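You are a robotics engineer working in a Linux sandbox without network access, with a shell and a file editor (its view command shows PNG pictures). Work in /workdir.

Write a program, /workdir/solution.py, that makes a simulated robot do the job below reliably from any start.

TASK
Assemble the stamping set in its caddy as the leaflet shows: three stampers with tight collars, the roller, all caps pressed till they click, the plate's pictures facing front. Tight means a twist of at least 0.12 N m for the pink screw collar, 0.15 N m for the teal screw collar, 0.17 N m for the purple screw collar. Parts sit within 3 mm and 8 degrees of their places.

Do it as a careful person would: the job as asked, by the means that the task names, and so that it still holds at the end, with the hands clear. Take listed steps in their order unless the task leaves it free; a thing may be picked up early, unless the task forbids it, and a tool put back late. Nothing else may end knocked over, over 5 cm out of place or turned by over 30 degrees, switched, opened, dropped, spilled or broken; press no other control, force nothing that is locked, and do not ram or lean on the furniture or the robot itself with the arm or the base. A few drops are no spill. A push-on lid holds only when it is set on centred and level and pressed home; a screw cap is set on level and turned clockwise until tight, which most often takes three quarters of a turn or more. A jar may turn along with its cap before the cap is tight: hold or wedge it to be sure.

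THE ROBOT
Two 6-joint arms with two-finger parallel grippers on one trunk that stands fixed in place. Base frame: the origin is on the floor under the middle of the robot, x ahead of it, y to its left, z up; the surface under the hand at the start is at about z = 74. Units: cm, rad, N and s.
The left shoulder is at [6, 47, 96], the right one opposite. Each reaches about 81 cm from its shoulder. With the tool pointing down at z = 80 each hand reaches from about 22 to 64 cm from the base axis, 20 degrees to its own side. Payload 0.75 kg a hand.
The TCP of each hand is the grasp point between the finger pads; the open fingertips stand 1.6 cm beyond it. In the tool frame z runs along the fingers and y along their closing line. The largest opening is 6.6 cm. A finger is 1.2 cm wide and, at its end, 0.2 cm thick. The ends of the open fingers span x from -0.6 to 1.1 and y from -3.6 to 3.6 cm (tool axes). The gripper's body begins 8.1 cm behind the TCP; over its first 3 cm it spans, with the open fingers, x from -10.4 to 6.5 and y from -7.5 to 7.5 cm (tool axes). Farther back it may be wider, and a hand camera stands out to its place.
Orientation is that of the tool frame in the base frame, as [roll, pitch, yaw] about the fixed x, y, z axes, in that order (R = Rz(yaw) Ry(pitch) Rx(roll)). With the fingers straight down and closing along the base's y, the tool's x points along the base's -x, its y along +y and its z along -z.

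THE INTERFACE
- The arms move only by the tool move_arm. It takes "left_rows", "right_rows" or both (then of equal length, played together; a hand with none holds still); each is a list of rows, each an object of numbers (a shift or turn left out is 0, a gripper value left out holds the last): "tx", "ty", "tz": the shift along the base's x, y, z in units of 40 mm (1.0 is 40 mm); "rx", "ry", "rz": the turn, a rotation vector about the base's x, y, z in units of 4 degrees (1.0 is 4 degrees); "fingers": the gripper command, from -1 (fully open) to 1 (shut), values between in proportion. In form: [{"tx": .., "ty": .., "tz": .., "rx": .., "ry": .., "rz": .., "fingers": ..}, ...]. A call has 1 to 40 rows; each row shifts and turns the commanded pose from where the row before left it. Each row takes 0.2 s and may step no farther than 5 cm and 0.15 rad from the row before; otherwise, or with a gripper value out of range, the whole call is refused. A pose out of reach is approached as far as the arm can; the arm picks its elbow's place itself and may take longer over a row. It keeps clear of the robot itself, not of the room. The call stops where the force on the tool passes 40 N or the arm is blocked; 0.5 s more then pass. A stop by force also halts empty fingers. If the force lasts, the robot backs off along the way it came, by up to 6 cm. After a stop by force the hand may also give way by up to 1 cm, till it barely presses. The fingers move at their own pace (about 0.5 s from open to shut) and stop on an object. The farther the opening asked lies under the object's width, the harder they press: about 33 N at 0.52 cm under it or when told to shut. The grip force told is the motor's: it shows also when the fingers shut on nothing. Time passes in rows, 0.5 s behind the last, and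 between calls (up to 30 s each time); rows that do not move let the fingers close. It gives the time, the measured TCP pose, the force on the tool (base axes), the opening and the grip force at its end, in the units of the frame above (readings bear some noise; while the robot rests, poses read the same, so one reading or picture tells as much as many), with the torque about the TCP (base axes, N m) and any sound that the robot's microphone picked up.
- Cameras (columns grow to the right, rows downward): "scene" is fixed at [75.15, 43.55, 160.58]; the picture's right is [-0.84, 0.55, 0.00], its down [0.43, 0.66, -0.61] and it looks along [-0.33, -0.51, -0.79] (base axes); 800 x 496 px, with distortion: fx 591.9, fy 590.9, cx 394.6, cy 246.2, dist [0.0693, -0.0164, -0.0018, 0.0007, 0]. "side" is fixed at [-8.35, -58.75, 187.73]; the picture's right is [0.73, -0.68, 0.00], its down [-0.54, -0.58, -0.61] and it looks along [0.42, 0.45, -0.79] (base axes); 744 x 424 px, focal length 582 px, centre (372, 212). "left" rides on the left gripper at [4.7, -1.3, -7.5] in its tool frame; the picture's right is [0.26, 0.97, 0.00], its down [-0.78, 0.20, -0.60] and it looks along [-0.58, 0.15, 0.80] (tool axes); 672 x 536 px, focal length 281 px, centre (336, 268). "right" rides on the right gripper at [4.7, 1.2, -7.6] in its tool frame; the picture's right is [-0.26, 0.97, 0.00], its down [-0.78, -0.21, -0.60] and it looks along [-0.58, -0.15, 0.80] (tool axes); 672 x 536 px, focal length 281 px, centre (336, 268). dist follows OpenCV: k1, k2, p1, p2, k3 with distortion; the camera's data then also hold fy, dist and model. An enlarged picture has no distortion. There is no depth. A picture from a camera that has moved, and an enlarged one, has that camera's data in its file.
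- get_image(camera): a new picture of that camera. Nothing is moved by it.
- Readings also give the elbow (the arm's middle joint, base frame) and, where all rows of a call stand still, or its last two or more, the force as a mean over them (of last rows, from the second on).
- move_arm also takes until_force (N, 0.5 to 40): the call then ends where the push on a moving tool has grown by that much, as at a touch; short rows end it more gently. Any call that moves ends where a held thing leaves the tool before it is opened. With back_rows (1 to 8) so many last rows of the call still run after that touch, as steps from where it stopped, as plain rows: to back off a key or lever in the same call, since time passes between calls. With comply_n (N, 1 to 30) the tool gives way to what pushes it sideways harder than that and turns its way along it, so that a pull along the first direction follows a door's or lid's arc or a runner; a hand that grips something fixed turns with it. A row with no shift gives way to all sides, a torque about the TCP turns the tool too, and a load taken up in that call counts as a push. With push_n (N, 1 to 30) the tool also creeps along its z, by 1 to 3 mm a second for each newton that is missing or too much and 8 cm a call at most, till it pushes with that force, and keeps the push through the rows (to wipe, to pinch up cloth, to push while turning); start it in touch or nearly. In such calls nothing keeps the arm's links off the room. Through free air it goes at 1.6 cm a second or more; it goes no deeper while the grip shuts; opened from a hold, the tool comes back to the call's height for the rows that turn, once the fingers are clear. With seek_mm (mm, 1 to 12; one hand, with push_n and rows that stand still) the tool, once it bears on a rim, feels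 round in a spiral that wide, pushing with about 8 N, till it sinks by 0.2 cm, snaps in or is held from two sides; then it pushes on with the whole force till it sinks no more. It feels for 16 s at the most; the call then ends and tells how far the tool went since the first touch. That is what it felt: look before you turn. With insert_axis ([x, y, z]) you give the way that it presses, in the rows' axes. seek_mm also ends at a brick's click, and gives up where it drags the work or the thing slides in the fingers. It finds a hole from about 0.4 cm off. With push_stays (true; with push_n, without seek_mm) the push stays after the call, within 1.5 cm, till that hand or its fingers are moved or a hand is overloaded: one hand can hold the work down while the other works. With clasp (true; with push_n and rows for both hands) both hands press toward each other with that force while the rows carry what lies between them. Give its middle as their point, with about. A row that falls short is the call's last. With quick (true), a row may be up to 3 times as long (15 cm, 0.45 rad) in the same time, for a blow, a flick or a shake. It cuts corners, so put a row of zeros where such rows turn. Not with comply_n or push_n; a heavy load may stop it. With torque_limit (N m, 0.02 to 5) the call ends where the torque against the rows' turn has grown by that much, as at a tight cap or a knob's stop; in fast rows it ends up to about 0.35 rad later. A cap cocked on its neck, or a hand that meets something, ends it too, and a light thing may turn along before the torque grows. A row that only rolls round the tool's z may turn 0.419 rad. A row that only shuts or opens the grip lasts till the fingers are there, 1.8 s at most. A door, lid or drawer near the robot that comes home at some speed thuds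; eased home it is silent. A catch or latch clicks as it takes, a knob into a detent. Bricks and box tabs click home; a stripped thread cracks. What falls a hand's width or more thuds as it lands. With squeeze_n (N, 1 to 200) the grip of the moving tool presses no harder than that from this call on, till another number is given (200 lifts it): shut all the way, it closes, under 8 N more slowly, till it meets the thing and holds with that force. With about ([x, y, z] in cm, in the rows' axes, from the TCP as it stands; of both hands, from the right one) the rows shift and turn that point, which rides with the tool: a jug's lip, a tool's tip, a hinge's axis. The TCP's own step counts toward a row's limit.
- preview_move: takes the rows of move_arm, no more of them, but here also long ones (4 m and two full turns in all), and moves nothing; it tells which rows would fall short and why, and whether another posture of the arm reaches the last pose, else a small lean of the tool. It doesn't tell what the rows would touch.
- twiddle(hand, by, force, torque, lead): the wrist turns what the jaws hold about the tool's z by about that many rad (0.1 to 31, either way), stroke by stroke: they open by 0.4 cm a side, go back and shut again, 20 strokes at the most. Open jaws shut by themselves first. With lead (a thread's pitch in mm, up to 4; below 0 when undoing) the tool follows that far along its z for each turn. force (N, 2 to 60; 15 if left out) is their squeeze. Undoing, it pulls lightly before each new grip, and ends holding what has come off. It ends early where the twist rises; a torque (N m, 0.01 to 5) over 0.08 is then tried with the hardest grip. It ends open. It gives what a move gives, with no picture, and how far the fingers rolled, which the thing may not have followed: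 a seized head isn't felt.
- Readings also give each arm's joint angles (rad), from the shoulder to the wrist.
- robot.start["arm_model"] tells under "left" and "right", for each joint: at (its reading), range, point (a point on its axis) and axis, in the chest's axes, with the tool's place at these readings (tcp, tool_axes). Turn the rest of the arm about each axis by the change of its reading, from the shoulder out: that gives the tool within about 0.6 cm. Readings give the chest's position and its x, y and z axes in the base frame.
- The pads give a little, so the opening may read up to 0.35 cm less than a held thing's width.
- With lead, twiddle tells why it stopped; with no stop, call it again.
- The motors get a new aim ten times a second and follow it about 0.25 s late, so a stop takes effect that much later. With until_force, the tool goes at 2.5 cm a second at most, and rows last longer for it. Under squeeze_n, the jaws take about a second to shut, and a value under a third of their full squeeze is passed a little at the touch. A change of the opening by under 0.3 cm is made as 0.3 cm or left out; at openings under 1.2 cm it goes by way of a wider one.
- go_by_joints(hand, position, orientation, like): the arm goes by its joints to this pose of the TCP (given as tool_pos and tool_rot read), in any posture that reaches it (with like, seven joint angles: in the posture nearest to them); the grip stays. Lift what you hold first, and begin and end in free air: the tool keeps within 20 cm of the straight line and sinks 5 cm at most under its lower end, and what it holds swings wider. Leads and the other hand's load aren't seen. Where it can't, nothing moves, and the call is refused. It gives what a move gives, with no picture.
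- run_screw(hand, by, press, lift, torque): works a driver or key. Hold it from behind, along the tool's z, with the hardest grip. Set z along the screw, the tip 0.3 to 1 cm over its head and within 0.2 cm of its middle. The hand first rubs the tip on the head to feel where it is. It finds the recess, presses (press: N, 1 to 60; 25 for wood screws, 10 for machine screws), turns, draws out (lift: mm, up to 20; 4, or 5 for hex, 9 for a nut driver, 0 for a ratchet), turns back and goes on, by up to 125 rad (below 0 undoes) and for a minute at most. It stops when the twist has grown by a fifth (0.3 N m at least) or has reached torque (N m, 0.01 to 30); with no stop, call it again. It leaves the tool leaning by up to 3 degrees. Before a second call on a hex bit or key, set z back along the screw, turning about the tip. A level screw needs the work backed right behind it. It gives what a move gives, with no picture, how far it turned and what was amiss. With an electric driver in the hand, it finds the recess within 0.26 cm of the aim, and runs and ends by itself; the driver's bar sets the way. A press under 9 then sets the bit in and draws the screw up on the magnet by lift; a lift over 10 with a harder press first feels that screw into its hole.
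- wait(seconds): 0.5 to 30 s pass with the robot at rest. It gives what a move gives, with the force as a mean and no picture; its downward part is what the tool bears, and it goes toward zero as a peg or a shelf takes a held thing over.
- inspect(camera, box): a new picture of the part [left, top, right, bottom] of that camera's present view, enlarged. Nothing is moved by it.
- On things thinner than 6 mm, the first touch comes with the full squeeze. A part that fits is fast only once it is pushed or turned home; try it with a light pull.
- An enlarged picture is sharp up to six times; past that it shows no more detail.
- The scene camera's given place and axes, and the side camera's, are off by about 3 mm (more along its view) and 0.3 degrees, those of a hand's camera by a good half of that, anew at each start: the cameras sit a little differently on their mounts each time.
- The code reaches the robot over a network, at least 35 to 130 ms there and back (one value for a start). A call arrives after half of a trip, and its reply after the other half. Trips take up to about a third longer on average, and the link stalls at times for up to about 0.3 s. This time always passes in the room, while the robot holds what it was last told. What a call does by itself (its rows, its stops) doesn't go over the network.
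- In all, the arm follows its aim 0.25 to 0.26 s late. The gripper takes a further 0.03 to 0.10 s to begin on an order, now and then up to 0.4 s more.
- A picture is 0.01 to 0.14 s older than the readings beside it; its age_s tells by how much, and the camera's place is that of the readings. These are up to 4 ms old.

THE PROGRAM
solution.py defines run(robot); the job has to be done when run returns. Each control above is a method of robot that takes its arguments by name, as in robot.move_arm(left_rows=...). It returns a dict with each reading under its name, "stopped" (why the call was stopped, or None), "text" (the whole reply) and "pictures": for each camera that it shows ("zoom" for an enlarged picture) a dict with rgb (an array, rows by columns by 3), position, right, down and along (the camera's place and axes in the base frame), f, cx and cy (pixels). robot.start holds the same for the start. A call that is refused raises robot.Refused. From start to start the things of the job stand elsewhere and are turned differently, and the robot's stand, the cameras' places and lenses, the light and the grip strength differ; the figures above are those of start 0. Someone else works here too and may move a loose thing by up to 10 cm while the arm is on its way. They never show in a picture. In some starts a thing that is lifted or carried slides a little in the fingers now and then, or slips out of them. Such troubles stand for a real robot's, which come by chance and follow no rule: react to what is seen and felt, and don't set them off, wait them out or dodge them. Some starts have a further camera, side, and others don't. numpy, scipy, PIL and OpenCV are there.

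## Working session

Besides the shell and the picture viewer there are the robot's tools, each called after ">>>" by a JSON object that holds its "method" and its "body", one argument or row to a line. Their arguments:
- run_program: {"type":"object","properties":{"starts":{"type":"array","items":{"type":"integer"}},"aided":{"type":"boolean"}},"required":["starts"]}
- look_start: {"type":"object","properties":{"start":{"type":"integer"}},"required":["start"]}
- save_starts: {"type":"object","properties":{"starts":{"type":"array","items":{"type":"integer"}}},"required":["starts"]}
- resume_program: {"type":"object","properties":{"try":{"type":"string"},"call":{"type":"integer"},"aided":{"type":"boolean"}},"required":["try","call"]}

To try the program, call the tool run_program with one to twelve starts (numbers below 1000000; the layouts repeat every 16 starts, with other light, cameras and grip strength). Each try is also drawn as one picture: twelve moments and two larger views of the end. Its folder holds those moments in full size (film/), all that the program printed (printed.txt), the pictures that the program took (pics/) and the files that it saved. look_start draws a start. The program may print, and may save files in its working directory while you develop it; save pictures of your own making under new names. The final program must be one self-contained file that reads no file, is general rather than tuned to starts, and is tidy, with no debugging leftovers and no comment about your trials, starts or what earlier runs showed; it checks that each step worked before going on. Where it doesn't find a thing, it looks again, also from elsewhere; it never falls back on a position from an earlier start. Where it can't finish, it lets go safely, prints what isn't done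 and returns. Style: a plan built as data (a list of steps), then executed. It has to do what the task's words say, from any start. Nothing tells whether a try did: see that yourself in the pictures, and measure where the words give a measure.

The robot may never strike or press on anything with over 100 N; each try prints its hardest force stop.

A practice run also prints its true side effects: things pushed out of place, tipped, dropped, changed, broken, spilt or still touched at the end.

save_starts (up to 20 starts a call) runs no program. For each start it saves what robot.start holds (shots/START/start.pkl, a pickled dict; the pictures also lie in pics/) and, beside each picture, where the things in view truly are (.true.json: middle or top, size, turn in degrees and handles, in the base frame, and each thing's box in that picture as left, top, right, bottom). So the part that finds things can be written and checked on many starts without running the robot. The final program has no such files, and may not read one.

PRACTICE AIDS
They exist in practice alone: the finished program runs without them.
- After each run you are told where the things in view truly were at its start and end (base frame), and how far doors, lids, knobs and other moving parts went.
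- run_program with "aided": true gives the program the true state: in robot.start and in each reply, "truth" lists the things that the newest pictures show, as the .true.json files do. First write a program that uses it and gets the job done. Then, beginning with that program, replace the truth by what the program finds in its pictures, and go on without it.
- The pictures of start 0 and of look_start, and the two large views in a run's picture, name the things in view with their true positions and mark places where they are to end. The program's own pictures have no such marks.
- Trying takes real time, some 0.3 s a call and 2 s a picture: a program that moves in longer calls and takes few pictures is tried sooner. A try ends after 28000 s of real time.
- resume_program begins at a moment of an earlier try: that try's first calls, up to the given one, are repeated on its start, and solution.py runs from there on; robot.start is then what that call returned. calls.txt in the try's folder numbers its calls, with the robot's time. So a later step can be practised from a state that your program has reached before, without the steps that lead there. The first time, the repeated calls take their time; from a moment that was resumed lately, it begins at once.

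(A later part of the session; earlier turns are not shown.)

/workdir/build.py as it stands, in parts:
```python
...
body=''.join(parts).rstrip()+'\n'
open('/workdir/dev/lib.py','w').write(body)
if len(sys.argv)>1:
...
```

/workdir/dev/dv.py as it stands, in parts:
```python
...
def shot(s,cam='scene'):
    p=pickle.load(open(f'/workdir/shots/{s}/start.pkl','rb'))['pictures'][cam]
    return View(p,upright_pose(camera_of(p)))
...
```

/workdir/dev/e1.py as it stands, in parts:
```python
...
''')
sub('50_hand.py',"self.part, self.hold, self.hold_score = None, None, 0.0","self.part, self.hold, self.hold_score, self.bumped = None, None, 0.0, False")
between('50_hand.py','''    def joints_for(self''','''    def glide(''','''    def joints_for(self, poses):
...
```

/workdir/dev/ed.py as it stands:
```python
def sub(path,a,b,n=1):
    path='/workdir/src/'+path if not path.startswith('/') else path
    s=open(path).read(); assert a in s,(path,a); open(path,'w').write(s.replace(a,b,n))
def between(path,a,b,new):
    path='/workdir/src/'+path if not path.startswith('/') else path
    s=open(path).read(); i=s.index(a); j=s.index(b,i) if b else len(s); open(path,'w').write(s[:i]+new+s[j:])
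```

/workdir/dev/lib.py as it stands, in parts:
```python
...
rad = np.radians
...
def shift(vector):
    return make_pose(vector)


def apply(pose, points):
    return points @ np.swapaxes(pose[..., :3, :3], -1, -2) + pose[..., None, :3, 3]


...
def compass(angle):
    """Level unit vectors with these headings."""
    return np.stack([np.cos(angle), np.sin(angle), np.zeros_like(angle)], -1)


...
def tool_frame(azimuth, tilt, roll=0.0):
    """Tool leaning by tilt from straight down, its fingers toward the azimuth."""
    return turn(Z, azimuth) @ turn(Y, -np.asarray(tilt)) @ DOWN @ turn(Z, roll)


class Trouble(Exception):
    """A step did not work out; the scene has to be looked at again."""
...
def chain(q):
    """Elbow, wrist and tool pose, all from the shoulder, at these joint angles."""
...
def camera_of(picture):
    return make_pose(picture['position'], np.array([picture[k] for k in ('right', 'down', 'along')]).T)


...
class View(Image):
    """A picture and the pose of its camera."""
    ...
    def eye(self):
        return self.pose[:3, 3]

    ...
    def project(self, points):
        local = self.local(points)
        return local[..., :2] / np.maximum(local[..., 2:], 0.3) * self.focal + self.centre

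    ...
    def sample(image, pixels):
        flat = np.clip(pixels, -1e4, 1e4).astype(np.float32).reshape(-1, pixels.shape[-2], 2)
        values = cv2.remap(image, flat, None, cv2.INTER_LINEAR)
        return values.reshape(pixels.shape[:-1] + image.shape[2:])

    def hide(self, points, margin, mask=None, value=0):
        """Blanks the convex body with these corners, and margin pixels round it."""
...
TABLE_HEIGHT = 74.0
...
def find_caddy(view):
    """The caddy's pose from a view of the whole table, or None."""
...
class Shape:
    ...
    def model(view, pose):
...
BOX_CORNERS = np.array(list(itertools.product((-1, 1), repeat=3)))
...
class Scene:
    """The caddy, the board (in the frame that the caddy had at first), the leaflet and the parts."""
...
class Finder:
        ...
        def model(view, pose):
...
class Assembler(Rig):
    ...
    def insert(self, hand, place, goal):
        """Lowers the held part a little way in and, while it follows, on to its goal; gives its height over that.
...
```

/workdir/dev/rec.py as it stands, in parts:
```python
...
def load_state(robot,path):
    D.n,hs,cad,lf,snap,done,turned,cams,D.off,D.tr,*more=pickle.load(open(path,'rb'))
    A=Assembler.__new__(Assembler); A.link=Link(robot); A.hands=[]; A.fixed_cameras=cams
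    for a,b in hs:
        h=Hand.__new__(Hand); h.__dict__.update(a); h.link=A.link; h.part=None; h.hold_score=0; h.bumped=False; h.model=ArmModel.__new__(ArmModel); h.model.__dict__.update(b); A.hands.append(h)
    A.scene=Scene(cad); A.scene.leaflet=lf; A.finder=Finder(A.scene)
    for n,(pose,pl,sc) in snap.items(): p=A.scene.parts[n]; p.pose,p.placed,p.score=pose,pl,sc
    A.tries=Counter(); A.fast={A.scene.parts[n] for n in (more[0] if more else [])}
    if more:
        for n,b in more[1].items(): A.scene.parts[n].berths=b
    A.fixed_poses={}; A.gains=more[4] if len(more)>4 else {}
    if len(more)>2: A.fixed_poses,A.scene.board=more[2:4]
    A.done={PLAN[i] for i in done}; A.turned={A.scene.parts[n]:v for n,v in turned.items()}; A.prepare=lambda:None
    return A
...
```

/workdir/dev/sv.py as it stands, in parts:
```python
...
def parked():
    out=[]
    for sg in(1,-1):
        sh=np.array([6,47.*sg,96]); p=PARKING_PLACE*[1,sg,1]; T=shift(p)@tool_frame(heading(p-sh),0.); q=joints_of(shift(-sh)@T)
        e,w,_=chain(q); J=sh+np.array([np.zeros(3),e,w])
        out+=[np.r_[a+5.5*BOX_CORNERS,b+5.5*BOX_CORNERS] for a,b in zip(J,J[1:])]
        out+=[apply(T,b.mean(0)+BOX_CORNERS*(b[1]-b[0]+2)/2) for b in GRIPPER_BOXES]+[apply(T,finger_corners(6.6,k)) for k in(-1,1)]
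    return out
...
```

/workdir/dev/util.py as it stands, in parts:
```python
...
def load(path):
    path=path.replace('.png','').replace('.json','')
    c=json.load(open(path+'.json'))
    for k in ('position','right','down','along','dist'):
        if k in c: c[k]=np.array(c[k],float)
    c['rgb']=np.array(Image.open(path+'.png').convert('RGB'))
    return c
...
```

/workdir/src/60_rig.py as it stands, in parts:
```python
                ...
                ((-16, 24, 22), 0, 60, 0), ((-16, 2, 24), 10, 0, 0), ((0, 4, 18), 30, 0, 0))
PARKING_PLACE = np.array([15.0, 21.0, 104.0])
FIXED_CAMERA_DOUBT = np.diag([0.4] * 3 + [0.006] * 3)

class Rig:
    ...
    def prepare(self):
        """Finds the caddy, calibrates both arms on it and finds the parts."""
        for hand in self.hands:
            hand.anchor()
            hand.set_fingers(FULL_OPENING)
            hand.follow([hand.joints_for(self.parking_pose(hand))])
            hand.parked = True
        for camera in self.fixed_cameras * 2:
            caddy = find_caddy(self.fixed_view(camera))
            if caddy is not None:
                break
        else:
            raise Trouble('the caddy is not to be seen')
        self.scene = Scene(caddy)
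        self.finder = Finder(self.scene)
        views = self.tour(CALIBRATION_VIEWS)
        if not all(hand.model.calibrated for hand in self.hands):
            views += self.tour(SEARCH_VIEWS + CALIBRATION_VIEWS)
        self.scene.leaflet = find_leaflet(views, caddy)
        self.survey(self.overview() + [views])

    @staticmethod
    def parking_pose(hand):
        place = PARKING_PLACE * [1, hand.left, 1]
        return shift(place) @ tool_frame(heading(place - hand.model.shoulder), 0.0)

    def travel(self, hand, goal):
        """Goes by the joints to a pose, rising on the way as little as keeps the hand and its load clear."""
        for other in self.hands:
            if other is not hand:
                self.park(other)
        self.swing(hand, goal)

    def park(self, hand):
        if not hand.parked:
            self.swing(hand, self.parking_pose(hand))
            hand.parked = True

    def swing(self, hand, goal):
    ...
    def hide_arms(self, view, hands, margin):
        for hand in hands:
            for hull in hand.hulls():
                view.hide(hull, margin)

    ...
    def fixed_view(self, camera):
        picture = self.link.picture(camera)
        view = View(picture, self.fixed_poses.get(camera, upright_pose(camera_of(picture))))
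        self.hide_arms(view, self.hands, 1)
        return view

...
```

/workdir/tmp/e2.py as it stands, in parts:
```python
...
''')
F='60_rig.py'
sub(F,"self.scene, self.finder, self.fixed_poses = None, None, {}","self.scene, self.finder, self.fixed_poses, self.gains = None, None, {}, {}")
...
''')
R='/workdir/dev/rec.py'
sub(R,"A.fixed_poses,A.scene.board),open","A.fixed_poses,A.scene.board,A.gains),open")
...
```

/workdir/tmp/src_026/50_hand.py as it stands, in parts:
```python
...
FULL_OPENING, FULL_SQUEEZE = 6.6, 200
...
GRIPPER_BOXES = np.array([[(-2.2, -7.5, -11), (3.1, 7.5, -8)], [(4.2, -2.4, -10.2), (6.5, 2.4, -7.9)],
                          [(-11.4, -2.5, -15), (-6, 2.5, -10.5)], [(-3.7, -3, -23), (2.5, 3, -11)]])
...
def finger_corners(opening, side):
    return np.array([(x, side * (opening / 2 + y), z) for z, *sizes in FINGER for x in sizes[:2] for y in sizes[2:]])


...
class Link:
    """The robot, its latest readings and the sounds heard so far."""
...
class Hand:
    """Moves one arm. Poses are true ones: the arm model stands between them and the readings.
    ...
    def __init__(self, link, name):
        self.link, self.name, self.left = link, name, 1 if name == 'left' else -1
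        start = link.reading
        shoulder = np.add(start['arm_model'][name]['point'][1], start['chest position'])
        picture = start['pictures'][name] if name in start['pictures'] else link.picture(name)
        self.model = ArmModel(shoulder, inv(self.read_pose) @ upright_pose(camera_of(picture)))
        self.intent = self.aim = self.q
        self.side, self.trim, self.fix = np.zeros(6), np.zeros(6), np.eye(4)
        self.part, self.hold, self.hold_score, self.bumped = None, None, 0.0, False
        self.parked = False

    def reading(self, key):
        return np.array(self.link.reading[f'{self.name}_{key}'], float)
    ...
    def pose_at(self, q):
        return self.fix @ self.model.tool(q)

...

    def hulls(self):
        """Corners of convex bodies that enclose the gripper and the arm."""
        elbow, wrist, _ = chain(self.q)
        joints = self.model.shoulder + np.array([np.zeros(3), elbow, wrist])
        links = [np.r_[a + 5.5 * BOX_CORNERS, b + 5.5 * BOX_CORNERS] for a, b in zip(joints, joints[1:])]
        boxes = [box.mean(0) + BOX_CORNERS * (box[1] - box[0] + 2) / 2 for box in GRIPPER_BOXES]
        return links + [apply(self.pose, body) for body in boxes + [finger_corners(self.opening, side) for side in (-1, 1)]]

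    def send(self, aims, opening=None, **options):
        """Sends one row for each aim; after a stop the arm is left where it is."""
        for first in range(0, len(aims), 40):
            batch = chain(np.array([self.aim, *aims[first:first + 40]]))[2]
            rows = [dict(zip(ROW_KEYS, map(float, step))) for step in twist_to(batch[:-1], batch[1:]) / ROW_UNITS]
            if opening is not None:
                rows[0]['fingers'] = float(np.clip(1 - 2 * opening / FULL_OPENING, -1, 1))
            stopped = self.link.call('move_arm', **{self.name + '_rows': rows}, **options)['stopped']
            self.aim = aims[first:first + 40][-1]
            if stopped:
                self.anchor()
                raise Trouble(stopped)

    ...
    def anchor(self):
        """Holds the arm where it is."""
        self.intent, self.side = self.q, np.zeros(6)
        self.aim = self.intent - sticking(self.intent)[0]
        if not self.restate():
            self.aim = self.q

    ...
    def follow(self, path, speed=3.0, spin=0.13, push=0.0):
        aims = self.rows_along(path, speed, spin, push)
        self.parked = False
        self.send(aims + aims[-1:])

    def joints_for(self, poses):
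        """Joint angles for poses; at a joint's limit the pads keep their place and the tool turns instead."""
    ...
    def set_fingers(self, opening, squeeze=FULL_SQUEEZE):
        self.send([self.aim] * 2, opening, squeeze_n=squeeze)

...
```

```bash
cd /workdir; cat > tmp/e3.py <<'EOF'
import sys; sys.path.insert(0,'/workdir/dev')
from ed import *
between('50_hand.py',"    def hulls(self):","    def send(",'''    def hulls(self, q):
        """Corners of convex bodies that enclose the gripper and the arm at these joint angles."""
        elbow, wrist, _ = chain(q)
        joints = self.model.shoulder + np.array([np.zeros(3), elbow, wrist])
        links = [np.r_[a + 5.5 * BOX_CORNERS, b + 5.5 * BOX_CORNERS] for a, b in zip(joints, joints[1:])]
        boxes = [box.mean(0) + BOX_CORNERS * (box[1] - box[0] + 2) / 2 for box in GRIPPER_BOXES]
        fingers = [finger_corners(self.opening, side) for side in (-1, 1)]
        return links + [apply(self.pose_at(q), body) for body in boxes + fingers]

''')
sub('60_rig.py',"hand.hulls()","hand.hulls(hand.q)")
EOF
python tmp/e3.py; python build.py; cd dev; cat > pk.py <<'EOF'
from dv import *
import os
class R:
    def __init__(s,st): s.start=st
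grid=np.array(list(itertools.product(np.arange(26,70,2.),np.arange(-44,36,2.),[76.])))
C=[(h,r,z) for h in(71,45,20,0,-25) for r,z in((27.5,104),(33,98))]
print(C)
for s in list(range(16))+list(range(100,120)):
    st=pickle.load(open(f'/workdir/shots/{s}/start.pkl','rb')); link=Link(R(st)); H=[Hand(link,n) for n in('left','right')]
    for cam in('scene','side'):
        if cam not in st['pictures']: continue
        v=shot(s,cam); out=''
        for h in H:
            row=[]
            for hd,r,z in C:
                az=-h.left*rad(hd); p=np.r_[(h.model.shoulder+r*compass(az))[:2],z]; q=h.joints_for(shift(p)@tool_frame(az,0.)); m=np.ones_like(v.clear)
                for b in h.hulls(q): v.hide(b,1,m)
                px=v.project(grid); row.append(100*(v.sample(np.ones_like(m),px).astype(int)-v.sample(m,px)).mean())
            if max(row)>8: out+=' '+h.name[0]+' '+' '.join('%2.0f'%x for x in row)
        if out or 'side' not in st['pictures']: print(s,cam,v.eye.round(),out,'' if 'side' in st['pictures'] else 'ONLY')
print([h.joints_for(shift(np.r_[h.model.shoulder[:2]+[r,0],z])@tool_frame(0.,0.)) for r,z in((27.5,104),(33,98))])
EOF
python pk.py
```

```text
[(71, 27.5, 104), (71, 33, 98), (45, 27.5, 104), (45, 33, 98), (20, 27.5, 104), (20, 33, 98), (0, 27.5, 104), (0, 33, 98), (-25, 27.5, 104), (-25, 33, 98)]
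0 side [ -8. -59. 188.]  r 33 30 45 44 36 35 25 25 16 14 
1 scene [ 24. 105. 157.]  l  0  1 14 24 45 57 68 80 80 83 
2 scene [ 22.  63. 140.]  l  1  3 35 44 80 84 98 98 91 66 
3 side [ 16.   2. 177.]  l  1  3  4 11  0  0  0  0  0  0 r  2  4 10 17  0  3  0  0  0  0 
4 scene [ 15.  67. 144.]  l  8  9 46 53 81 84 97 99 96 86 
5 side [ -7. -12. 214.]  l  5  8  3  9  0  0  0  0  0  0 r 14 15 20 25  7 11  0  0  0  0 
6 side [  3.  64. 195.]  l 11 10 30 30 30 31 15 14  3  3 
7 scene [ 50.  52. 153.]  l  0  0  0  5  8 16  0  2  0  0 
7 side [ 11. -31. 175.]  r  7  9 30 32 18 20  1  1  0  0 
8 scene [-13.   1. 151.]  l 16 29  0  7  0  0  0  0  0  0 r 26 38  4 13  0  0  0  0  0  0 
9 scene [ 27.  73. 139.]  l  0  0 19 30 61 71 90 94 100 89 
10 side [  1.  -8. 170.]  l  6 11  0  8  0  0  0  0  0  0 r 19 22 21 29  1  5  0  0  0  0 
11 side [ 12.  66. 137.]  l  8 11 46 52 72 75 89 93 99 99 
12 side [ 31.  65. 146.]  l  0  0 20 31 65 80 82 63 21 12 
13 side [-20.  66. 173.]  l 81 72 53 52 41 38 32 31 34 26 
14 side [-25.  76. 163.]  l 86 81 62 58 60 54 62 53 68 50 
15 side [ 13.  59. 148.]  l 11 12 64 67 93 75 65 61 41 35 
100 scene [ 21.  62. 152.]  l  1  2 41 47 78 63 55 46 20 12 
101 side [-18.  75. 181.]  l 62 56 56 51 47 45 40 39 37 32 
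102 side [-10. -60. 194.]  r 29 28 40 40 35 33 25 24 15 12 
103 scene [ 22.  60. 143.]  l  1  3 41 49 87 90 88 70 40 25 
104 scene [-21.  43. 136.]  l 31 48  2 11  0  1  0  0  1  0 
105 side [-54.  89. 200.]  l 70 70 42 41 37 35 37 33 40 31 
106 scene [ 17.  75. 133.]  l  0  3 22 35 47 55 68 79 97 100 
107 side [ 23.  78. 121.]  l  0  0  1  9 14 30 31 40 90 81 
108 scene [ 25.  71. 136.]  l  0  1 20 31 61 70 88 93 98 98 
109 side [-25.  61. 173.]  l 80 77 45 46 30 29 25 22 26 18 
110 side [-55.  89. 190.]  l 68 71 42 40 37 35 40 35 44 33 
111 scene [ 22.  65. 144.]  l  1  2 35 43 80 85 99 86 60 42 
112 scene [  1.  99. 154.]  l 11 12 35 42 53 61 67 76 87 91 
113 scene [ 29.  74. 140.]  l  0  0 15 27 57 69 87 94 99 80 
113 side [ 21. 137. 181.]  l  0  2 14 24 40 50 55 70 59 63 
114 side [ 22. -56. 163.]  r  0  1 31 34 45 43 33 30  5  3 
115 scene [ 34.  50. 161.]  l  0  0 11 19 21 24  2  3  0  0 
116 side [ 25.  51. 163.]  l  0  0 25 27 33 33 10  8  0  0 
117 scene [ 47.  72. 147.]  l  0  0  0 10 17 36 18 36  0  3 
117 side [  3. -51. 165.]  r 34 30 57 53 41 37 21 20  8  6 
118 scene [  7. 104. 155.]  l  4  7 25 32 47 55 63 73 88 92 
119 side [ 14.  37. 163.]  l  6  7 27 29  9 10  0  0  0  0 
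[array([ 0.  , -0.28,  1.93,  0.  ,  1.49,  0.  ]), array([ 0.  , -0.06,  1.91,  0.  ,  1.29,  0.  ])]
```

```bash
cd /workdir; cat > tmp/e4.py <<'EOF'
import sys; sys.path.insert(0,'/workdir/dev')
from ed import *
F='60_rig.py'
sub(F,"PARKING_PLACE = np.array([15.0, 21.0, 104.0])\n","""# A hand parks this far from its shoulder and this high, swung inward by one of these angles.
PARKING_REACH, PARKING_HEIGHT, PARKING_ANGLES = 27.5, 104.0, (71, 20, 0)
TABLE_SPOTS = np.array(list(itertools.product(range(26, 70, 2), range(-44, 36, 2), [TABLE_HEIGHT + 2])))
""")
between(F,"        for hand in self.hands:\n            hand.anchor()","        self.scene = Scene(caddy)","        caddy = self.search_caddy()\n")
between(F,"    @staticmethod\n    def parking_pose","    def travel",'''    def parking_poses(self, hand):
        """The poses in which a hand may park, first those that hide least of the table from the fixed cameras."""
        def hidden(pose):
            shares = []
            for picture in (self.link.robot.start['pictures'][camera] for camera in self.fixed_cameras):
                view = View(picture, camera_of(picture))
                for hull in hand.hulls(hand.joints_for(pose)):
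                    view.hide(hull, 1)
                shares.append(view.sample(1 - view.clear, view.project(TABLE_SPOTS)).mean())
            return round(10 * (shares[0] + sum(shares)))

        foot = np.r_[hand.model.shoulder[:2], PARKING_HEIGHT]
        azimuths = -hand.left * rad(PARKING_ANGLES)
        return sorted(shift(foot + PARKING_REACH * compass(azimuths)) @ tool_frame(azimuths, 0.0), key=hidden)

    def search_caddy(self):
        """Parks the hands so that a fixed camera sees the caddy, and gives its pose."""
        for hand in self.hands:
            hand.anchor()
            hand.set_fingers(FULL_OPENING)
        for poses in zip(*map(self.parking_poses, self.hands)):
            for hand, pose in zip(self.hands, poses):
                hand.follow([hand.joints_for(pose)])
                hand.parking, hand.parked = pose, True
            for camera in self.fixed_cameras:
                caddy = find_caddy(self.fixed_view(camera))
                if caddy is not None:
                    return caddy
        raise Trouble('the caddy is not to be seen')

''')
sub(F,"self.swing(hand, self.parking_pose(hand))","self.swing(hand, hand.parking)")
sub('50_hand.py',"        self.parked = False\n\n    def reading","        self.parking, self.parked = None, False\n\n    def reading")
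R='/workdir/dev/rec.py'
sub(R,"h.__dict__.update(a); ","h.__dict__.update(a); h.__dict__.setdefault('parking',shift([15,21.*h.left,104])@tool_frame(-h.left*rad(71),0.)); ")
sub('/workdir/dev/sv.py',"p=PARKING_PLACE*[1,sg,1]","p=np.array([15,21.*sg,104])")
EOF
python tmp/e4.py; python build.py; python dev/lg.py 027 52 765 880 | grep -v "genexpr\|restate" | cut -c1-170 | head -60
```

```text
 #767 look right: not registered
 #767 locate s0.96 [ 59.43 -20. 75.67] err [-0.02 0. 0.07] tilt 0/0
 #771 down [0.23 0.17 0.29] [ 0.56 0.82 1.45 -0.81 0.45 1.3 ] F [0.8 0.8 4. ]
 #773 look right: not registered
 #773 held s0.90 sup0.84 w3.13 foot [ 1.6 -0.04 1.67] err [ 0.06 0. -0.02] tilt 2/2
 #775 look right: not registered
 #775 held s0.93 sup0.88 w3.13 foot [ 1.6 -0.02 1.67] err [ 0.06 -0. 0.09] tilt 2/2
 place seat right tilt 38 az 53 camz -0.6 q [ 0.85 1.13 0.6 0.12 0.74 -0.13]
 #780 look right: not registered
 #780 held s0.91 sup0.86 w3.13 foot [ 1.6 -0.02 1.68] err [0.06 0.04 0.14] tilt 1/1
 #780 stray pink barrel s0.80 sup0.84 moved [0.01 0.04 0.03] err [0.07 0.03 0.03] tilt 2/0 dyaw -1
 land 4 [-0.02 -0.17 -0.2 ] trim [ 1. -1. 12. 1. -9. -2.]
 #789 look right: not registered
 #789 held s0.87 sup0.78 w3.10 foot [ 1.67 -0.03 1.7 ] err [ 0.08 -0.01 0.19] tilt 0/2
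 #789 stray pink barrel s0.76 sup0.74 moved [0.01 0.04 0.03] err [0.07 0.02 0.03] tilt 2/0 dyaw -0
 #797 MOVED pink jelly [51.6, 8.4, 81.2] 0 -> [51.4, 8.0, 81.3] 5
 #797 move_arm STOP stopped in row 10 (right hand): the held thing left the tool; the commanded pose is now the measured one
 TROUBLE #798 stopped in row 10 (right hand): the held thing left the tool; the commanded pose is now the measured one
 #800 MOVED pink jelly [51.5, 8.0, 81.3] 5 -> [51.7, 8.4, 81.2] 0
 #819 survey 2s caddy [53.75 -2.3 77.2 ] leaflet [73.48 0.23]
STEP 10 put pink collar #819 t1240
 grasp left tilt 7 az 129 camz -0.0 q [-1.08 1.15 0.64 -0.12 1.44 1.84] h1.1 rise 2.2 1 0.4s
 #825 look left: not registered
 #825 locate s0.76 [31.82 -4.84 74.96] err [-0.22 -0.54 0.16] tilt 7/180
 grasp left tilt 13 az 2 camz -0.2 q [-1.16 0.96 1.04 0.14 1.06 -0.69] h1.1 rise 2.2 1 0.4s
 grasp left tilt 13 az 2 camz -0.2 q [-1.16 0.96 1.04 0.14 1.06 -0.69] h1.1 rise 2.2 1 0.4s
 #831 caddy slid [ 0.3 -0.65 0.09 -0. -0. 0. ]
 #831 locate s0.76 [32.36 -4.67 75.32] err [ 0.31 -0.37 0.52] tilt 4/180
 grasp left tilt 18 az -10 camz -0.3 q [-1.17 0.89 1.19 0.25 0.9 -1.06] h0.9 rise 2.3 1 0.4s
 #835 locate s0.76 [32.01 -4.64 75.66] err [-0.03 -0.34 0.86] tilt 3/180
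 #839 down [ 0.31 -0.24 0.24] [-1.17 0.87 1.2 0.27 0.89 -1.09] F [-3.9 9.6 2. ]
 #841 look left: not registered
 #841 held s0.75 sup0.80 w3.16 foot [1.25 0.01 1.88] err [-0.01 -0.43 0.87] tilt 2/180
 #843 look left: not registered
 #843 held s0.71 sup0.74 w3.16 foot [1.23 0.03 1.88] err [-0.02 -0.31 0.9 ] tilt 2/180
 place seat left tilt 21 az -17 camz -0.4 q [-0.72 0.77 1.19 0.11 0.82 -0.46]
 #848 look left: not registered
 #848 held s0.72 sup0.69 w3.16 foot [1.23 0.02 1.89] err [0.04 0.04 0.55] tilt 1/177
 #848 stray pink barrel s0.20 sup0.06 moved [ 0.01 -0. 0.01] err [ 0.36 -0.76 0.01] tilt 1/0 dyaw -0
 #851 MOVED pink jelly [52.1, 8.4, 81.2] 6 -> [51.8, 8.8, 81.2] 5
 land 4 [ 0.24 -0.32 0.76] trim [-17. -27. -16. 1. -0. 1.]
 #857 look left: not registered
 #857 held s0.70 sup0.71 w3.13 foot [1.21 0.02 1.89] err [ 0.07 -0.01 0.32] tilt 1/175
 #857 stray pink barrel s0.20 sup0.06 moved [-0. -0. 0.] err [ 0.01 -0.87 -0.1 ] tilt 0/9 dyaw -0
 #858 MOVED pink jelly [52.4, 8.8, 81.2] 10 -> [51.9, 9.1, 81.2] 9
 #859 MOVED pink jelly [51.9, 9.1, 81.2] 9 -> [52.3, 8.8, 81.2] 9
 #860 MOVED pink jelly [52.3, 8.8, 81.2] 9 -> [51.9, 9.1, 81.2] 8
 land 4 [0.29 0.15 0.65] trim [-15. -30. -16. 3. -13. 5.]
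 #866 look left: not registered
 #866 held s0.68 sup0.67 w3.13 foot [1.2 0.02 1.9 ] err [ 0.12 -0.05 0.2 ] tilt 0/176
 #866 stray pink barrel s0.19 sup0.03 moved [-0. -0. -0.] err [ 0. -0.85 -0.1 ] tilt 0/8 dyaw -0
 #869 MOVED pink jelly [52.3, 8.9, 81.2] 11 -> [51.6, 8.6, 81.2] 3
 #871 MOVED pink jelly [51.4, 8.5, 81.2] 3 -> [50.9, 8.8, 81.3] 10
 #872 MOVED pink jelly [50.9, 8.8, 81.3] 10 -> [51.3, 8.6, 81.2] 3
 land 4 [-0.21 0.38 -0.71] trim [ -3. -18. -6. 2. -13. -3.]
 #875 look left: not registered
 #875 held s0.66 sup0.59 w3.13 foot [1.16 0.04 1.87] err [ 0.16 -0.01 0.38] tilt 1/177
 #875 stray pink barrel s0.24 sup0.00 moved [0. 0. 0.] err [ 0.32 -0.85 0. ] tilt 0/4 dyaw -0
 #876 MOVED pink jelly [51.4, 8.7, 81.2] 3 -> [50.9, 8.8, 81.4] 10
 #877 MOVED pink jelly [50.9, 8.8, 81.4] 10 -> [51.4, 8.6, 81.2] 2
```

```bash
cd /workdir; wc -l src/*.py; cat build.py; ls runs | tail -30
```

```text
    99 src/10_geometry.py
   130 src/20_arm.py
   285 src/30_view.py
   171 src/35_caddy.py
   180 src/40_parts.py
   120 src/45_scene.py
   307 src/46_find.py
   229 src/50_hand.py
   234 src/55_planner.py
   247 src/60_rig.py
   466 src/70_work.py
  2468 total
import glob,sys
parts=[open(f).read() for f in sorted(glob.glob('/workdir/src/[0-9]*.py'))]
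body=''.join(parts).rstrip()+'\n'
open('/workdir/dev/lib.py','w').write(body)
if len(sys.argv)>1:
    extra='' if sys.argv[1]=='final' else '\n\nCFG=dict(%s)\n'%(sys.argv[2] if len(sys.argv)>2 else '')+open(f'/workdir/dev/{sys.argv[1]}.py').read()
    open('/workdir/solution.py','w').write(body+extra)
024_start37
024_start38
024_start39
024_start40
024_start41
024_start42
024_start43
024_start45
024_start46
025_start35
025_start38
025_start39
026_start35
026_start36
026_start41
026_start42
026_start43
026_start46
027_start48
027_start49
027_start50
027_start51
027_start52
027_start53
027_start54
027_start55
027_start56
027_start57
027_start58
027_start63
```

```bash
cd /workdir; cat src/70_work.py
```

```text
# ---------------------------------------------------------------- the plan

@dataclass(frozen=True)
class Step:
    """What to do with a part of a unit; within a stage, the units may go in any order.

    The part's foot is to be at the seat, in the caddy's frame; it first meets its base (or the caddy)
    higher by entry. Twist is the least that counts as tight, in N m.
    """
    stage: int
    unit: str
    action: str
    part: str
    base: str = None
    seat: tuple = (0, 0, 0)
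    entry: float = 0.0
    twist: float = 0.0


STAMPERS = {'purple': 0.17, 'teal': 0.15, 'pink': 0.12}
THREAD_PITCH, THREAD_LENGTH = 0.2, 0.55
PLAN = [
    *(Step(1, colour, 'put', f'{colour} barrel', None, (*SOCKETS[colour], -1.6), 1.6) for colour in STAMPERS),
    *(Step(2, colour, 'put', f'{colour} jelly', f'{colour} barrel', (*SOCKETS[colour], 2.8), 0.8) for colour in STAMPERS),
    *(step for colour, twist in STAMPERS.items() for step in (
        Step(3, colour, 'put', f'{colour} collar', f'{colour} barrel', (*SOCKETS[colour], 2.8 + THREAD_LENGTH), 0.85),
        Step(3, colour, 'tighten', f'{colour} collar', f'{colour} barrel', (*SOCKETS[colour], 2.8), twist=twist))),
    *(step for colour in STAMPERS for step in (
        Step(4, colour, 'put', f'{colour} cap', f'{colour} collar', (*SOCKETS[colour], 4.08), 0.9),
        Step(4, colour, 'press', f'{colour} cap', f'{colour} collar', (*SOCKETS[colour], 3.91)))),
    Step(5, 'roller', 'put', 'handle', None, (*SOCKETS['yellow'], -2.0), 2.0),
    Step(6, 'roller', 'put', 'roll', 'handle', (*SOCKETS['yellow'], 3.9), 5.7),
    Step(6, 'roller', 'put', 'end cap', 'handle', (*SOCKETS['yellow'], 9.0), 0.6),
    Step(6, 'roller', 'press', 'end cap', 'handle', (*SOCKETS['yellow'], 8.9)),
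    Step(7, 'plate', 'put', 'plate', None, (*SLOT_MIDDLE, -1.6), 1.6),
]
MOST_TRIES, FAR_AWAY = 6, 70.0
SQUEEZES = {'jelly': 15, 'cap': 20, 'roll': 20}
# The height over its seat from which a part that is let go settles by itself.
SETTLES_FROM = {'jelly': 0.5, 'collar': 0.65, 'roll': 1.0}
# Where to aim, try by try: beyond the seat as the hand's camera sees it, to its left, and a barrel's spin.
AIMS = ((0, 0, 0), (-0.1, 0, 0), (0.14, 0, 0), (0, 0.14, 0.1), (0, -0.14, -0.1), (-0.22, 0, 0), (0.28, 0, 0))


# ---------------------------------------------------------------- the work

class Assembler(Rig):
    """Carries out the steps."""

    def __init__(self, robot):
        super().__init__(robot)
        self.done, self.tries = set(), Counter()
        self.turned, self.fast = {}, set()

    def stack(self, spot, but=None):
        return tuple(part for part in self.scene.standing([but]) if part.placed and norm((part.middle - spot)[:2]) < 2)

    def seat_of(self, step):
        return self.scene.caddy @ shift(step.seat)

    def seats_for(self, step):
        """The ways to set a part in. Far away, the plate is set in a little, leaning toward the robot, and slides home."""
        seat = self.seat_of(step)
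        seats = [Place(seat, step.entry, self.stack(seat[:3, 3]), is_seat=True)]
        if step.part == 'plate':
            for lean, depth in ((2, 1.2), (5, 0.85), (9, 0.7)):
                pose = seat @ shift((step.entry - 0.3) * Z) @ turn(Y, -rad(lean)) @ shift((0.3 - depth) * Z)
                seats.append(Place(pose, depth, value=0.4 * lean, is_seat=True))
        return seats

    def sits(self, step):
        """Whether a part, as last seen, is in its seat. One that was screwed or clicked on is not taken off again."""
        part, seat = self.scene.parts[step.part], self.seat_of(step)
        if part in self.fast or self.turned.get(part, 0) > np.pi:
            return part.shape.alike(seat, part.pose)
        off = part.middle - part.shape.middle_at(seat)
        return norm(off[:2]) < 0.45 and abs(off[2]) < 0.3 and angle_between(part.pose[:3, 2], Z) < rad(8)

    @staticmethod
    def grips(hand, grip):
        return -0.5 < hand.opening - grip.width < 0.35 and hand.opening > 0.04

    def check_grip(self, hand, grip):
        if not self.grips(hand, grip):
            raise Trouble(f'the fingers are {hand.opening:.1f} cm apart and do not hold the part')

    def let_go(self, hand, grip, rise):
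        hand.relax()
        hand.set_fingers(opening_for(grip))
        hand.part = None
        hand.rise(rise)

    def approach(self, route):
        """Brings a hand over a loose part and measures it from there; gives the grasp."""
        part = route.part
        for _ in range(5):
            grasp = route.choose_grasp()
            hand, seen = grasp.hand, part.pose
            self.travel(hand, lookout(grasp.tool, grasp.rise + 2))
            hand.set_fingers(opening_for(grasp.grip))
            self.locate(hand, part)
            if not part.shape.alike(seen, part.pose):
                continue
            grasp = route.choose_grasp()
            if grasp.hand is not hand or norm(twist_to(hand.pose, grasp.tool)[3:]) > 0.5:
                continue
            seen = part.pose
            hand.set_fingers(opening_for(grasp.grip))
            hand.land(shift(grasp.rise * Z) @ grasp.tool, tolerance=0.12, tries=2)
            self.locate(hand, part)
            if part.shape.alike(seen, part.pose):
                return replace(grasp, tool=part.shape.carry_along(grasp.tool, seen, part.pose))
            hand.rise(2.0)
        raise Trouble(f'the {part.name} looks different each time')

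    def square_up(self, part, grasp):
        """Turns a lying part into line with the fingers by closing them on it."""
        hand, pivot = grasp.hand, apply(part.pose, grasp.grip.height * Z[None])[0]
        self.come_down(hand, grasp.tool, grasp.rise)
        hand.set_fingers(0.0)
        hand.set_fingers(FULL_OPENING)
        hand.rise(grasp.rise)
        part.pose = shift(pivot) @ turn(Z, grasp.grip.skew) @ shift(-pivot) @ part.pose
        self.locate(hand, part)

    def pick(self, part, grasp, origin):
        """Takes up a part and measures how it sits in the fingers."""
        hand, grip = grasp.hand, grasp.grip
        self.come_down(hand, grasp.tool, grasp.rise)
        hand.set_fingers(0.0, SQUEEZES.get(part.shape.kind, FULL_SQUEEZE))
        self.check_grip(hand, grip)
        hold = inv(hand.pose) @ part.pose
        hand.part, hand.hold = part, shift(-(hold @ np.r_[0, grip.aside, grip.height, 1])[1] * Y) @ hold
        hand.bumped = False
        self.fast.discard(part)
        self.turned.pop(part, None)
        self.measure_held(hand, self.look(hand), grounded=True)
        hand.glide(shift((origin.entry + 2.0) * Z) @ hand.pose, 0.6)
        self.check_grip(hand, grip)
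        self.measure_held(hand, self.look(hand))

    @staticmethod
    def come_down(hand, tool, rise):
        """Brings the open fingers down round a part."""
        hand.land(shift(rise * Z) @ tool, tolerance=0.12, tries=2)
        hand.glide(shift(0.5 * Z) @ tool, 0.6)
        miss = apply(hand.pose, PAD[None])[0] - apply(tool, PAD[None])[0] - 0.5 * Z
        if miss[2] > 0.6:
            raise Trouble('the fingers have met something on the way down')
        hand.glide(shift(-miss) @ tool, 0.3)

    def stray(self, view, part, height):
        """How far a placed part's axis is off at this height; where the caddy shows, small readings are noise."""
        sighting = self.finder.fit_standing(view, part, part.pose)
        on_axis = np.r_[part.pose[:2, 3], height]
        off = (apply(sighting.pose @ inv(part.pose), on_axis[None])[0] - on_axis) * [1, 1, 0]
        return off * (sighting.support > 0.45) * (ramp(norm(off), 0.2, 0.45) if view.registered else 1.0)

    def line_up(self, hand, place, aim, base):
        """Holds the part just over its place, as the hand's camera sees both; gives the goal, or None if it is not reached."""
        for attempt in range(6):
            view = self.look(hand)
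            self.measure_held(hand, view)
            goal = shift(self.stray(view, base, aim[2, 3])) @ aim if base else aim
            over = shift((place.entry + 0.45) * Z) @ goal
            error = twist_to(over, hand.part.pose)
            loosely = 1 + 0.3 * attempt if place.entry else 5
            if attempt and norm(error[:2]) < 0.06 * loosely and abs(error[2]) < 0.2 * loosely and norm(error[3:]) < 0.03 * loosely:
                return goal
            if attempt < 5:
                hand.land(over @ inv(hand.hold), hand.hold[:3, 3], tolerance=0.05 if place.entry else 0.3)
        return goal if norm(error[:2]) < 0.4 or not place.entry else None

    @staticmethod
    def lower(hand, goal, height, twist):
        """Lowers the held part in one smooth move, turning it clockwise; gives the height over its goal that it comes to."""
        top = (hand.pose_at(hand.intent) @ hand.hold)[2, 3] - goal[2, 3]
        heights, angles = np.linspace((top, 0), (height, twist), 7)[1:].T
        hand.follow(hand.joints_for(shift(heights[:, None] * Z) @ goal @ turn(Z, -angles) @ inv(hand.hold)), 0.3, 0.04)
        return (hand.pose @ hand.hold)[2, 3] - goal[2, 3]

    def room_to_turn(self, hand, pose):
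        """How far the hand can turn the part that it holds clockwise from this pose."""
        angles, axis = rad(np.arange(5, 91, 5)), pose[:3, 3]
        tools = shift(axis) @ turn(Z, -angles) @ shift(-axis) @ pose @ inv(hand.hold)
        costs = station_cost(self.scene, hand, tools, hand.opening + FINGER_ROOM, 3.0, self.stack(axis), hand.part)
        return max(angles[np.isfinite(np.cumsum(costs))], default=0.0)

    def insert(self, hand, place, goal):
        """Lowers the held part a little way in and, while it follows, on to its goal; gives its height over that.

        A collar is turned meanwhile, which lets it slip over the jelly. Once a part is in, the hand yields to its guide.
        """
        twist = 0.4 * self.room_to_turn(hand, goal) if place.is_seat and hand.part.shape.kind == 'collar' else 0.0
        most_lag = 0.35
        for height in (*np.arange(place.entry - 0.55, 0.2, -0.8), -0.1):
            reached = self.lower(hand, goal, height, twist)
            if reached - height > most_lag:
                break
            goal = shift(((hand.pose @ hand.hold)[:3, 3] - goal[:3, 3]) * [1, 1, 0]) @ goal @ turn(Z, -twist)
            most_lag, twist = 0.5, 0.7 * twist
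        return reached

    def set_down(self, route, step, grasp, places):
        """Sets the held part in the best of these places, aiming a little differently each time that it is held up."""
        hand, part = grasp.hand, route.part
        for beyond, left, spin in AIMS:
            self.check_grip(hand, grasp.grip)
            place, goal = route.choose_place(hand, grasp.grip, places)
            if place is None:
                place, goal = places[-1], grasp.tool @ hand.hold
            tool = goal @ inv(hand.hold)
            self.travel(hand, shift((place.entry + 2.0) * Z) @ tool)
            ahead = unit((tool[:3, :3] @ (PAD - hand.model.mount[:3, 3])) * [1, 1, 0])
            aim = nudge(goal, np.r_[beyond * ahead + left * np.cross(Z, ahead), spin * Z * (part.shape.kind == 'barrel')])
            goal = self.line_up(hand, place, aim, self.scene.parts.get(step.base) if place.is_seat else None)
            if goal is not None:
                height = self.insert(hand, place, goal)
                if height < SETTLES_FROM.get(part.shape.kind, 0.3) or not place.entry:
                    return place
                hand.bumped = True
                hand.relax()
                hand.glide(shift((place.entry + 1.5 - height) * Z) @ hand.pose, 0.6)
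            self.measure_held(hand, self.look(hand))
        raise Trouble(f'the {part.name} does not go in')

    def deliver(self, route, step, grasp, origin):
        """Sets the held part in its seat, or down for another grasp; if that fails, back where it came from."""
        hand, part = grasp.hand, route.part
        try:
            place = self.set_down(route, step, grasp, route.places + [origin])
        except Trouble:
            if self.grips(hand, grasp.grip):
                hand.rise(2.0)
                self.set_down(route, step, grasp, [origin])
            raise
        part.pose, part.placed = hand.pose @ hand.hold, place.is_seat
        if place.is_seat and part.shape.kind == 'collar':
            self.start_thread(hand, part)
        self.let_go(hand, grasp.grip, route.rise(place, grasp.grip))

    def put(self, step):
        part = self.scene.parts[step.part]
        if part.placed:
            return
        if part.pose is None:
            raise Trouble(f'the {part.name} is not to be seen')
        route = Route(self.scene, self.hands, part, self.seats_for(step))
        for _ in range(7):
            grasp, heard = self.approach(route), len(self.link.sounds)
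            if self.sits(step):
                return self.count_as_placed(step)
            if abs(grasp.grip.skew) > rad(12):
                self.square_up(part, grasp)
                continue
            origin = route.origin()
            self.pick(part, grasp, origin)
            part.expect_at(self.seat_of(step))
            self.deliver(route, step, grasp, origin)
            if part.placed:
                if part.shape.kind == 'cap' and self.clicked(heard):
                    self.fast.add(part)
                return self.check_seated(grasp.hand, step)
        raise Trouble(f'the {part.name} could not be brought to its place')

    def clicked(self, since):
        return any('snap' in sound for sound in self.link.sounds[since:])

    def count_as_placed(self, step):
        part = self.scene.parts[step.part]
        part.pose, part.placed = make_pose(self.seat_of(step)[:3, 3], set_upright(part.pose)), True

    def check_seated(self, hand, step):
        """Looks whether a part stands in its seat."""
        part = self.scene.parts[step.part]
        self.count_as_placed(step)
        hand.glide(hand.pose_at(hand.intent) @ shift(-1.0 * Z))
        sighting = self.finder.fit_berthed(self.look(hand), part, part.pose)
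        if max(sighting.score, sighting.support) < LEAST_SCORE:
            raise Trouble(f'the {part.name} does not show in its place')
        if sighting.support > 0.45:
            part.pose = sighting.pose
        if not self.sits(step):
            self.undo(part)
            raise Trouble(f'the {part.name} does not sit right')
        self.count_as_placed(step)

    def turn_about(self, hand, start, axis, angles):
        """Turns the hand clockwise from its start pose about the vertical through the axis, following the thread."""
        screwing = shift(axis - THREAD_PITCH * angles[:, None] / (2 * np.pi) * Z) @ turn(Z, -angles) @ shift(-axis)
        hand.follow(hand.joints_for(screwing @ start), 2.0, 0.1, push=2)

    def start_thread(self, hand, collar):
        """Gives a collar that has just been set on its first turn, as far as the hand has room."""
        self.turned[collar] = min(self.room_to_turn(hand, collar.pose), rad(45))
        self.turn_about(hand, hand.pose, collar.pose[:3, 3], np.linspace(0, self.turned[collar], 10)[1:])

    @staticmethod
    def resistance(hand):
        """The twist, in N m, that works against a clockwise turn."""
        return -hand.reading('moment') @ hand.pose[:3, 2]

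    def stroke(self, hand, collar, axis, sweep, target):
        """Turns a gripped collar by up to the sweep, the slower the nearer the thread's end; tells whether it is tight."""
        start, angle, firm = hand.pose, 0.0, 0.0
        while angle < sweep - 0.01:
            turns = self.turned[collar] / (2 * np.pi)
            step = min(rad(3 if firm else 45 if turns < 2.2 else 15 if turns < 2.8 else 7.5), sweep - angle)
            self.turn_about(hand, start, axis, np.linspace(angle, angle + step, 7)[1:])
            angle, self.turned[collar] = angle + step, self.turned[collar] + step
            resistance = self.resistance(hand)
            if resistance > target + (0.0 if firm else 0.15):
                return True
            firm = firm + step if resistance > 0.11 else 0.0
            if firm > rad(35) and resistance > 0.7 * target:
                return True
        return False

    def tighten(self, step):
        collar = self.scene.parts[step.part]
        if collar in self.fast:
            return
        self.turned.setdefault(collar, 0.0)
        grip, stack = Grip(0.7, 2 * collar.shape.radius), self.stack(collar.middle)
        axis = self.seat_of(step)[:3, 3]
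        hand, first, sweep = choose_stroke(self.scene, self.hands, axis + (grip.height + 0.2) * Z, opening_for(grip), stack)
        self.travel(hand, lookout(first, 4.5))
        hand.set_fingers(opening_for(grip))
        self.look(hand)
        hand.land(shift(2.5 * Z) @ first, tolerance=0.12, tries=2)
        centring = self.stray(self.look(hand), collar, axis[2])
        axis, first = axis + centring, shift(centring - 0.2 * Z) @ first
        for count in itertools.count():
            left = max(THREAD_LENGTH - THREAD_PITCH * self.turned[collar] / (2 * np.pi), 0)
            tool = shift(left * Z) @ first
            if count:
                back = shift(axis) @ turn(Z, np.linspace(-sweep, 0, 13)[1:]) @ shift(-axis) @ tool
                hand.follow(hand.joints_for(back))
            else:
                hand.glide(tool, 0.6)
            hand.restate()
            clockwise = np.r_[np.cross(-Z, tool[:3, 3] - axis), -Z] * rad(5)
            hand.land(tool, tolerance=0.15, tries=2, onward=clockwise)
            hand.set_fingers(0.0)
            self.check_grip(hand, grip)
            tight = self.stroke(hand, collar, axis, sweep, 2 * step.twist + 0.05)
            hand.relax()
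            hand.set_fingers(opening_for(grip))
            collar.pose = make_pose(axis + left * Z, collar.pose[:3, :3])
            if tight:
                self.fast.add(collar)
                break
            if self.turned[collar] > 5 * 2 * np.pi:
                raise Trouble(f'the {collar.name} does not come tight')
        hand.rise(3.0)
        self.check_seated(hand, step)

    def press(self, step):
        cap = self.scene.parts[step.part]
        if cap in self.fast:
            return
        top = apply(cap.pose, cap.shape.height * Z[None])[0]
        hand, tool = choose_press(self.scene, self.hands, top, self.stack(top))
        self.travel(hand, lookout(tool, 4.0))
        hand.set_fingers(0.0)
        self.look(hand)
        hand.land(shift(0.6 * Z) @ tool, FINGERTIP, tolerance=0.1, tries=3)
        hand.glide(shift(-0.15 * Z) @ tool, 0.3)
        heard = len(self.link.sounds)
        for force in (8, 14, 19, 24, 28, 32):
            hand.follow([hand.intent], 0.5, push=force)
            if self.clicked(heard):
                self.fast.add(cap)
                break
        hand.follow([hand.intent], 0.8)
        hand.rise(2.5)
        hand.set_fingers(FULL_OPENING)
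        self.check_seated(hand, step)
        if cap not in self.fast:
            raise Trouble(f'the {cap.name} did not click')

    def undo(self, part):
        """Counts a part as loose again, and the steps with it and those that build on it as open."""
        first = next(step for step in PLAN if step.part == part.name)
        for step in PLAN[PLAN.index(first):]:
            if step.unit == first.unit:
                self.done.discard(step)
                self.scene.parts[step.part].placed = False

    def back_off(self):
        """Opens the fingers and takes the hands clear."""
        for hand in self.hands:
            if hand.parked:
                continue
            if hand.part:
                hand.part.pose, hand.part = hand.pose @ hand.hold, None
            hand.relax()
            hand.set_fingers(min(hand.opening + FINGER_ROOM, FULL_OPENING))
            hand.rise(5.0)
            self.park(hand)

    def review(self):
        """Finds the loose parts anew. A placed part that does not show counts as loose only if it is found elsewhere."""
        groups, missing = self.overview(), {}
        for name in dict.fromkeys(step.unit for step in PLAN):
            parts = [self.scene.parts[step.part] for step in PLAN if step.unit == name and step.action == 'put']
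            for part in reversed([part for part in parts if part.placed]):
                if self.finder.judge(sum(groups, []), part) > 0.3:
                    break
                missing[part], part.placed = part.pose, False
                part.expect_at(part.pose)
        self.survey(groups)
        strays = [part for part, pose in missing.items() if part.score > FAIR_SCORE and not part.shape.alike(pose, part.pose)]
        for part, pose in missing.items():
            if part not in strays:
                part.pose, part.placed = pose, True
        for part in strays:
            self.undo(part)

    def next_step(self):
        """The open step to take now: one that has failed waits for the others, and parts far away are fetched first."""
        def urgency(step):
            part = self.scene.parts[step.part]
            far = part.pose is not None and min(norm(part.middle - hand.model.shoulder) for hand in self.hands) > FAR_AWAY
            return step.stage, self.tries[step], step.action == 'put', not far

        firsts = {}
        for step in PLAN:
            if step not in self.done:
                firsts.setdefault(step.unit, step)
        return min((step for step in firsts.values() if self.tries[step] < MOST_TRIES), key=urgency, default=None)

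    def assemble(self):
        self.prepare()
        while step := self.next_step():
            self.tries[step] += 1
            try:
                getattr(self, step.action)(step)
                self.done.add(step)
                if self.next_step():
                    continue
            except SETBACKS as trouble:
                print(f'{step.action} the {step.part}: {trouble}')
            for recovery in (self.back_off, self.review):
                insist(recovery)


def insist(action):
    """Tries an action up to three times."""
    for _ in range(2):
        try:
            return action()
        except SETBACKS as trouble:
            print(trouble)
    return action()


def run(robot):
    assembler = Assembler(robot)
    try:
        assembler.assemble()
    except SETBACKS as trouble:
        print(f'giving up: {trouble}')
    for step in PLAN:
        if step not in assembler.done:
            print(f'not done: {step.action} the {step.part}')
```

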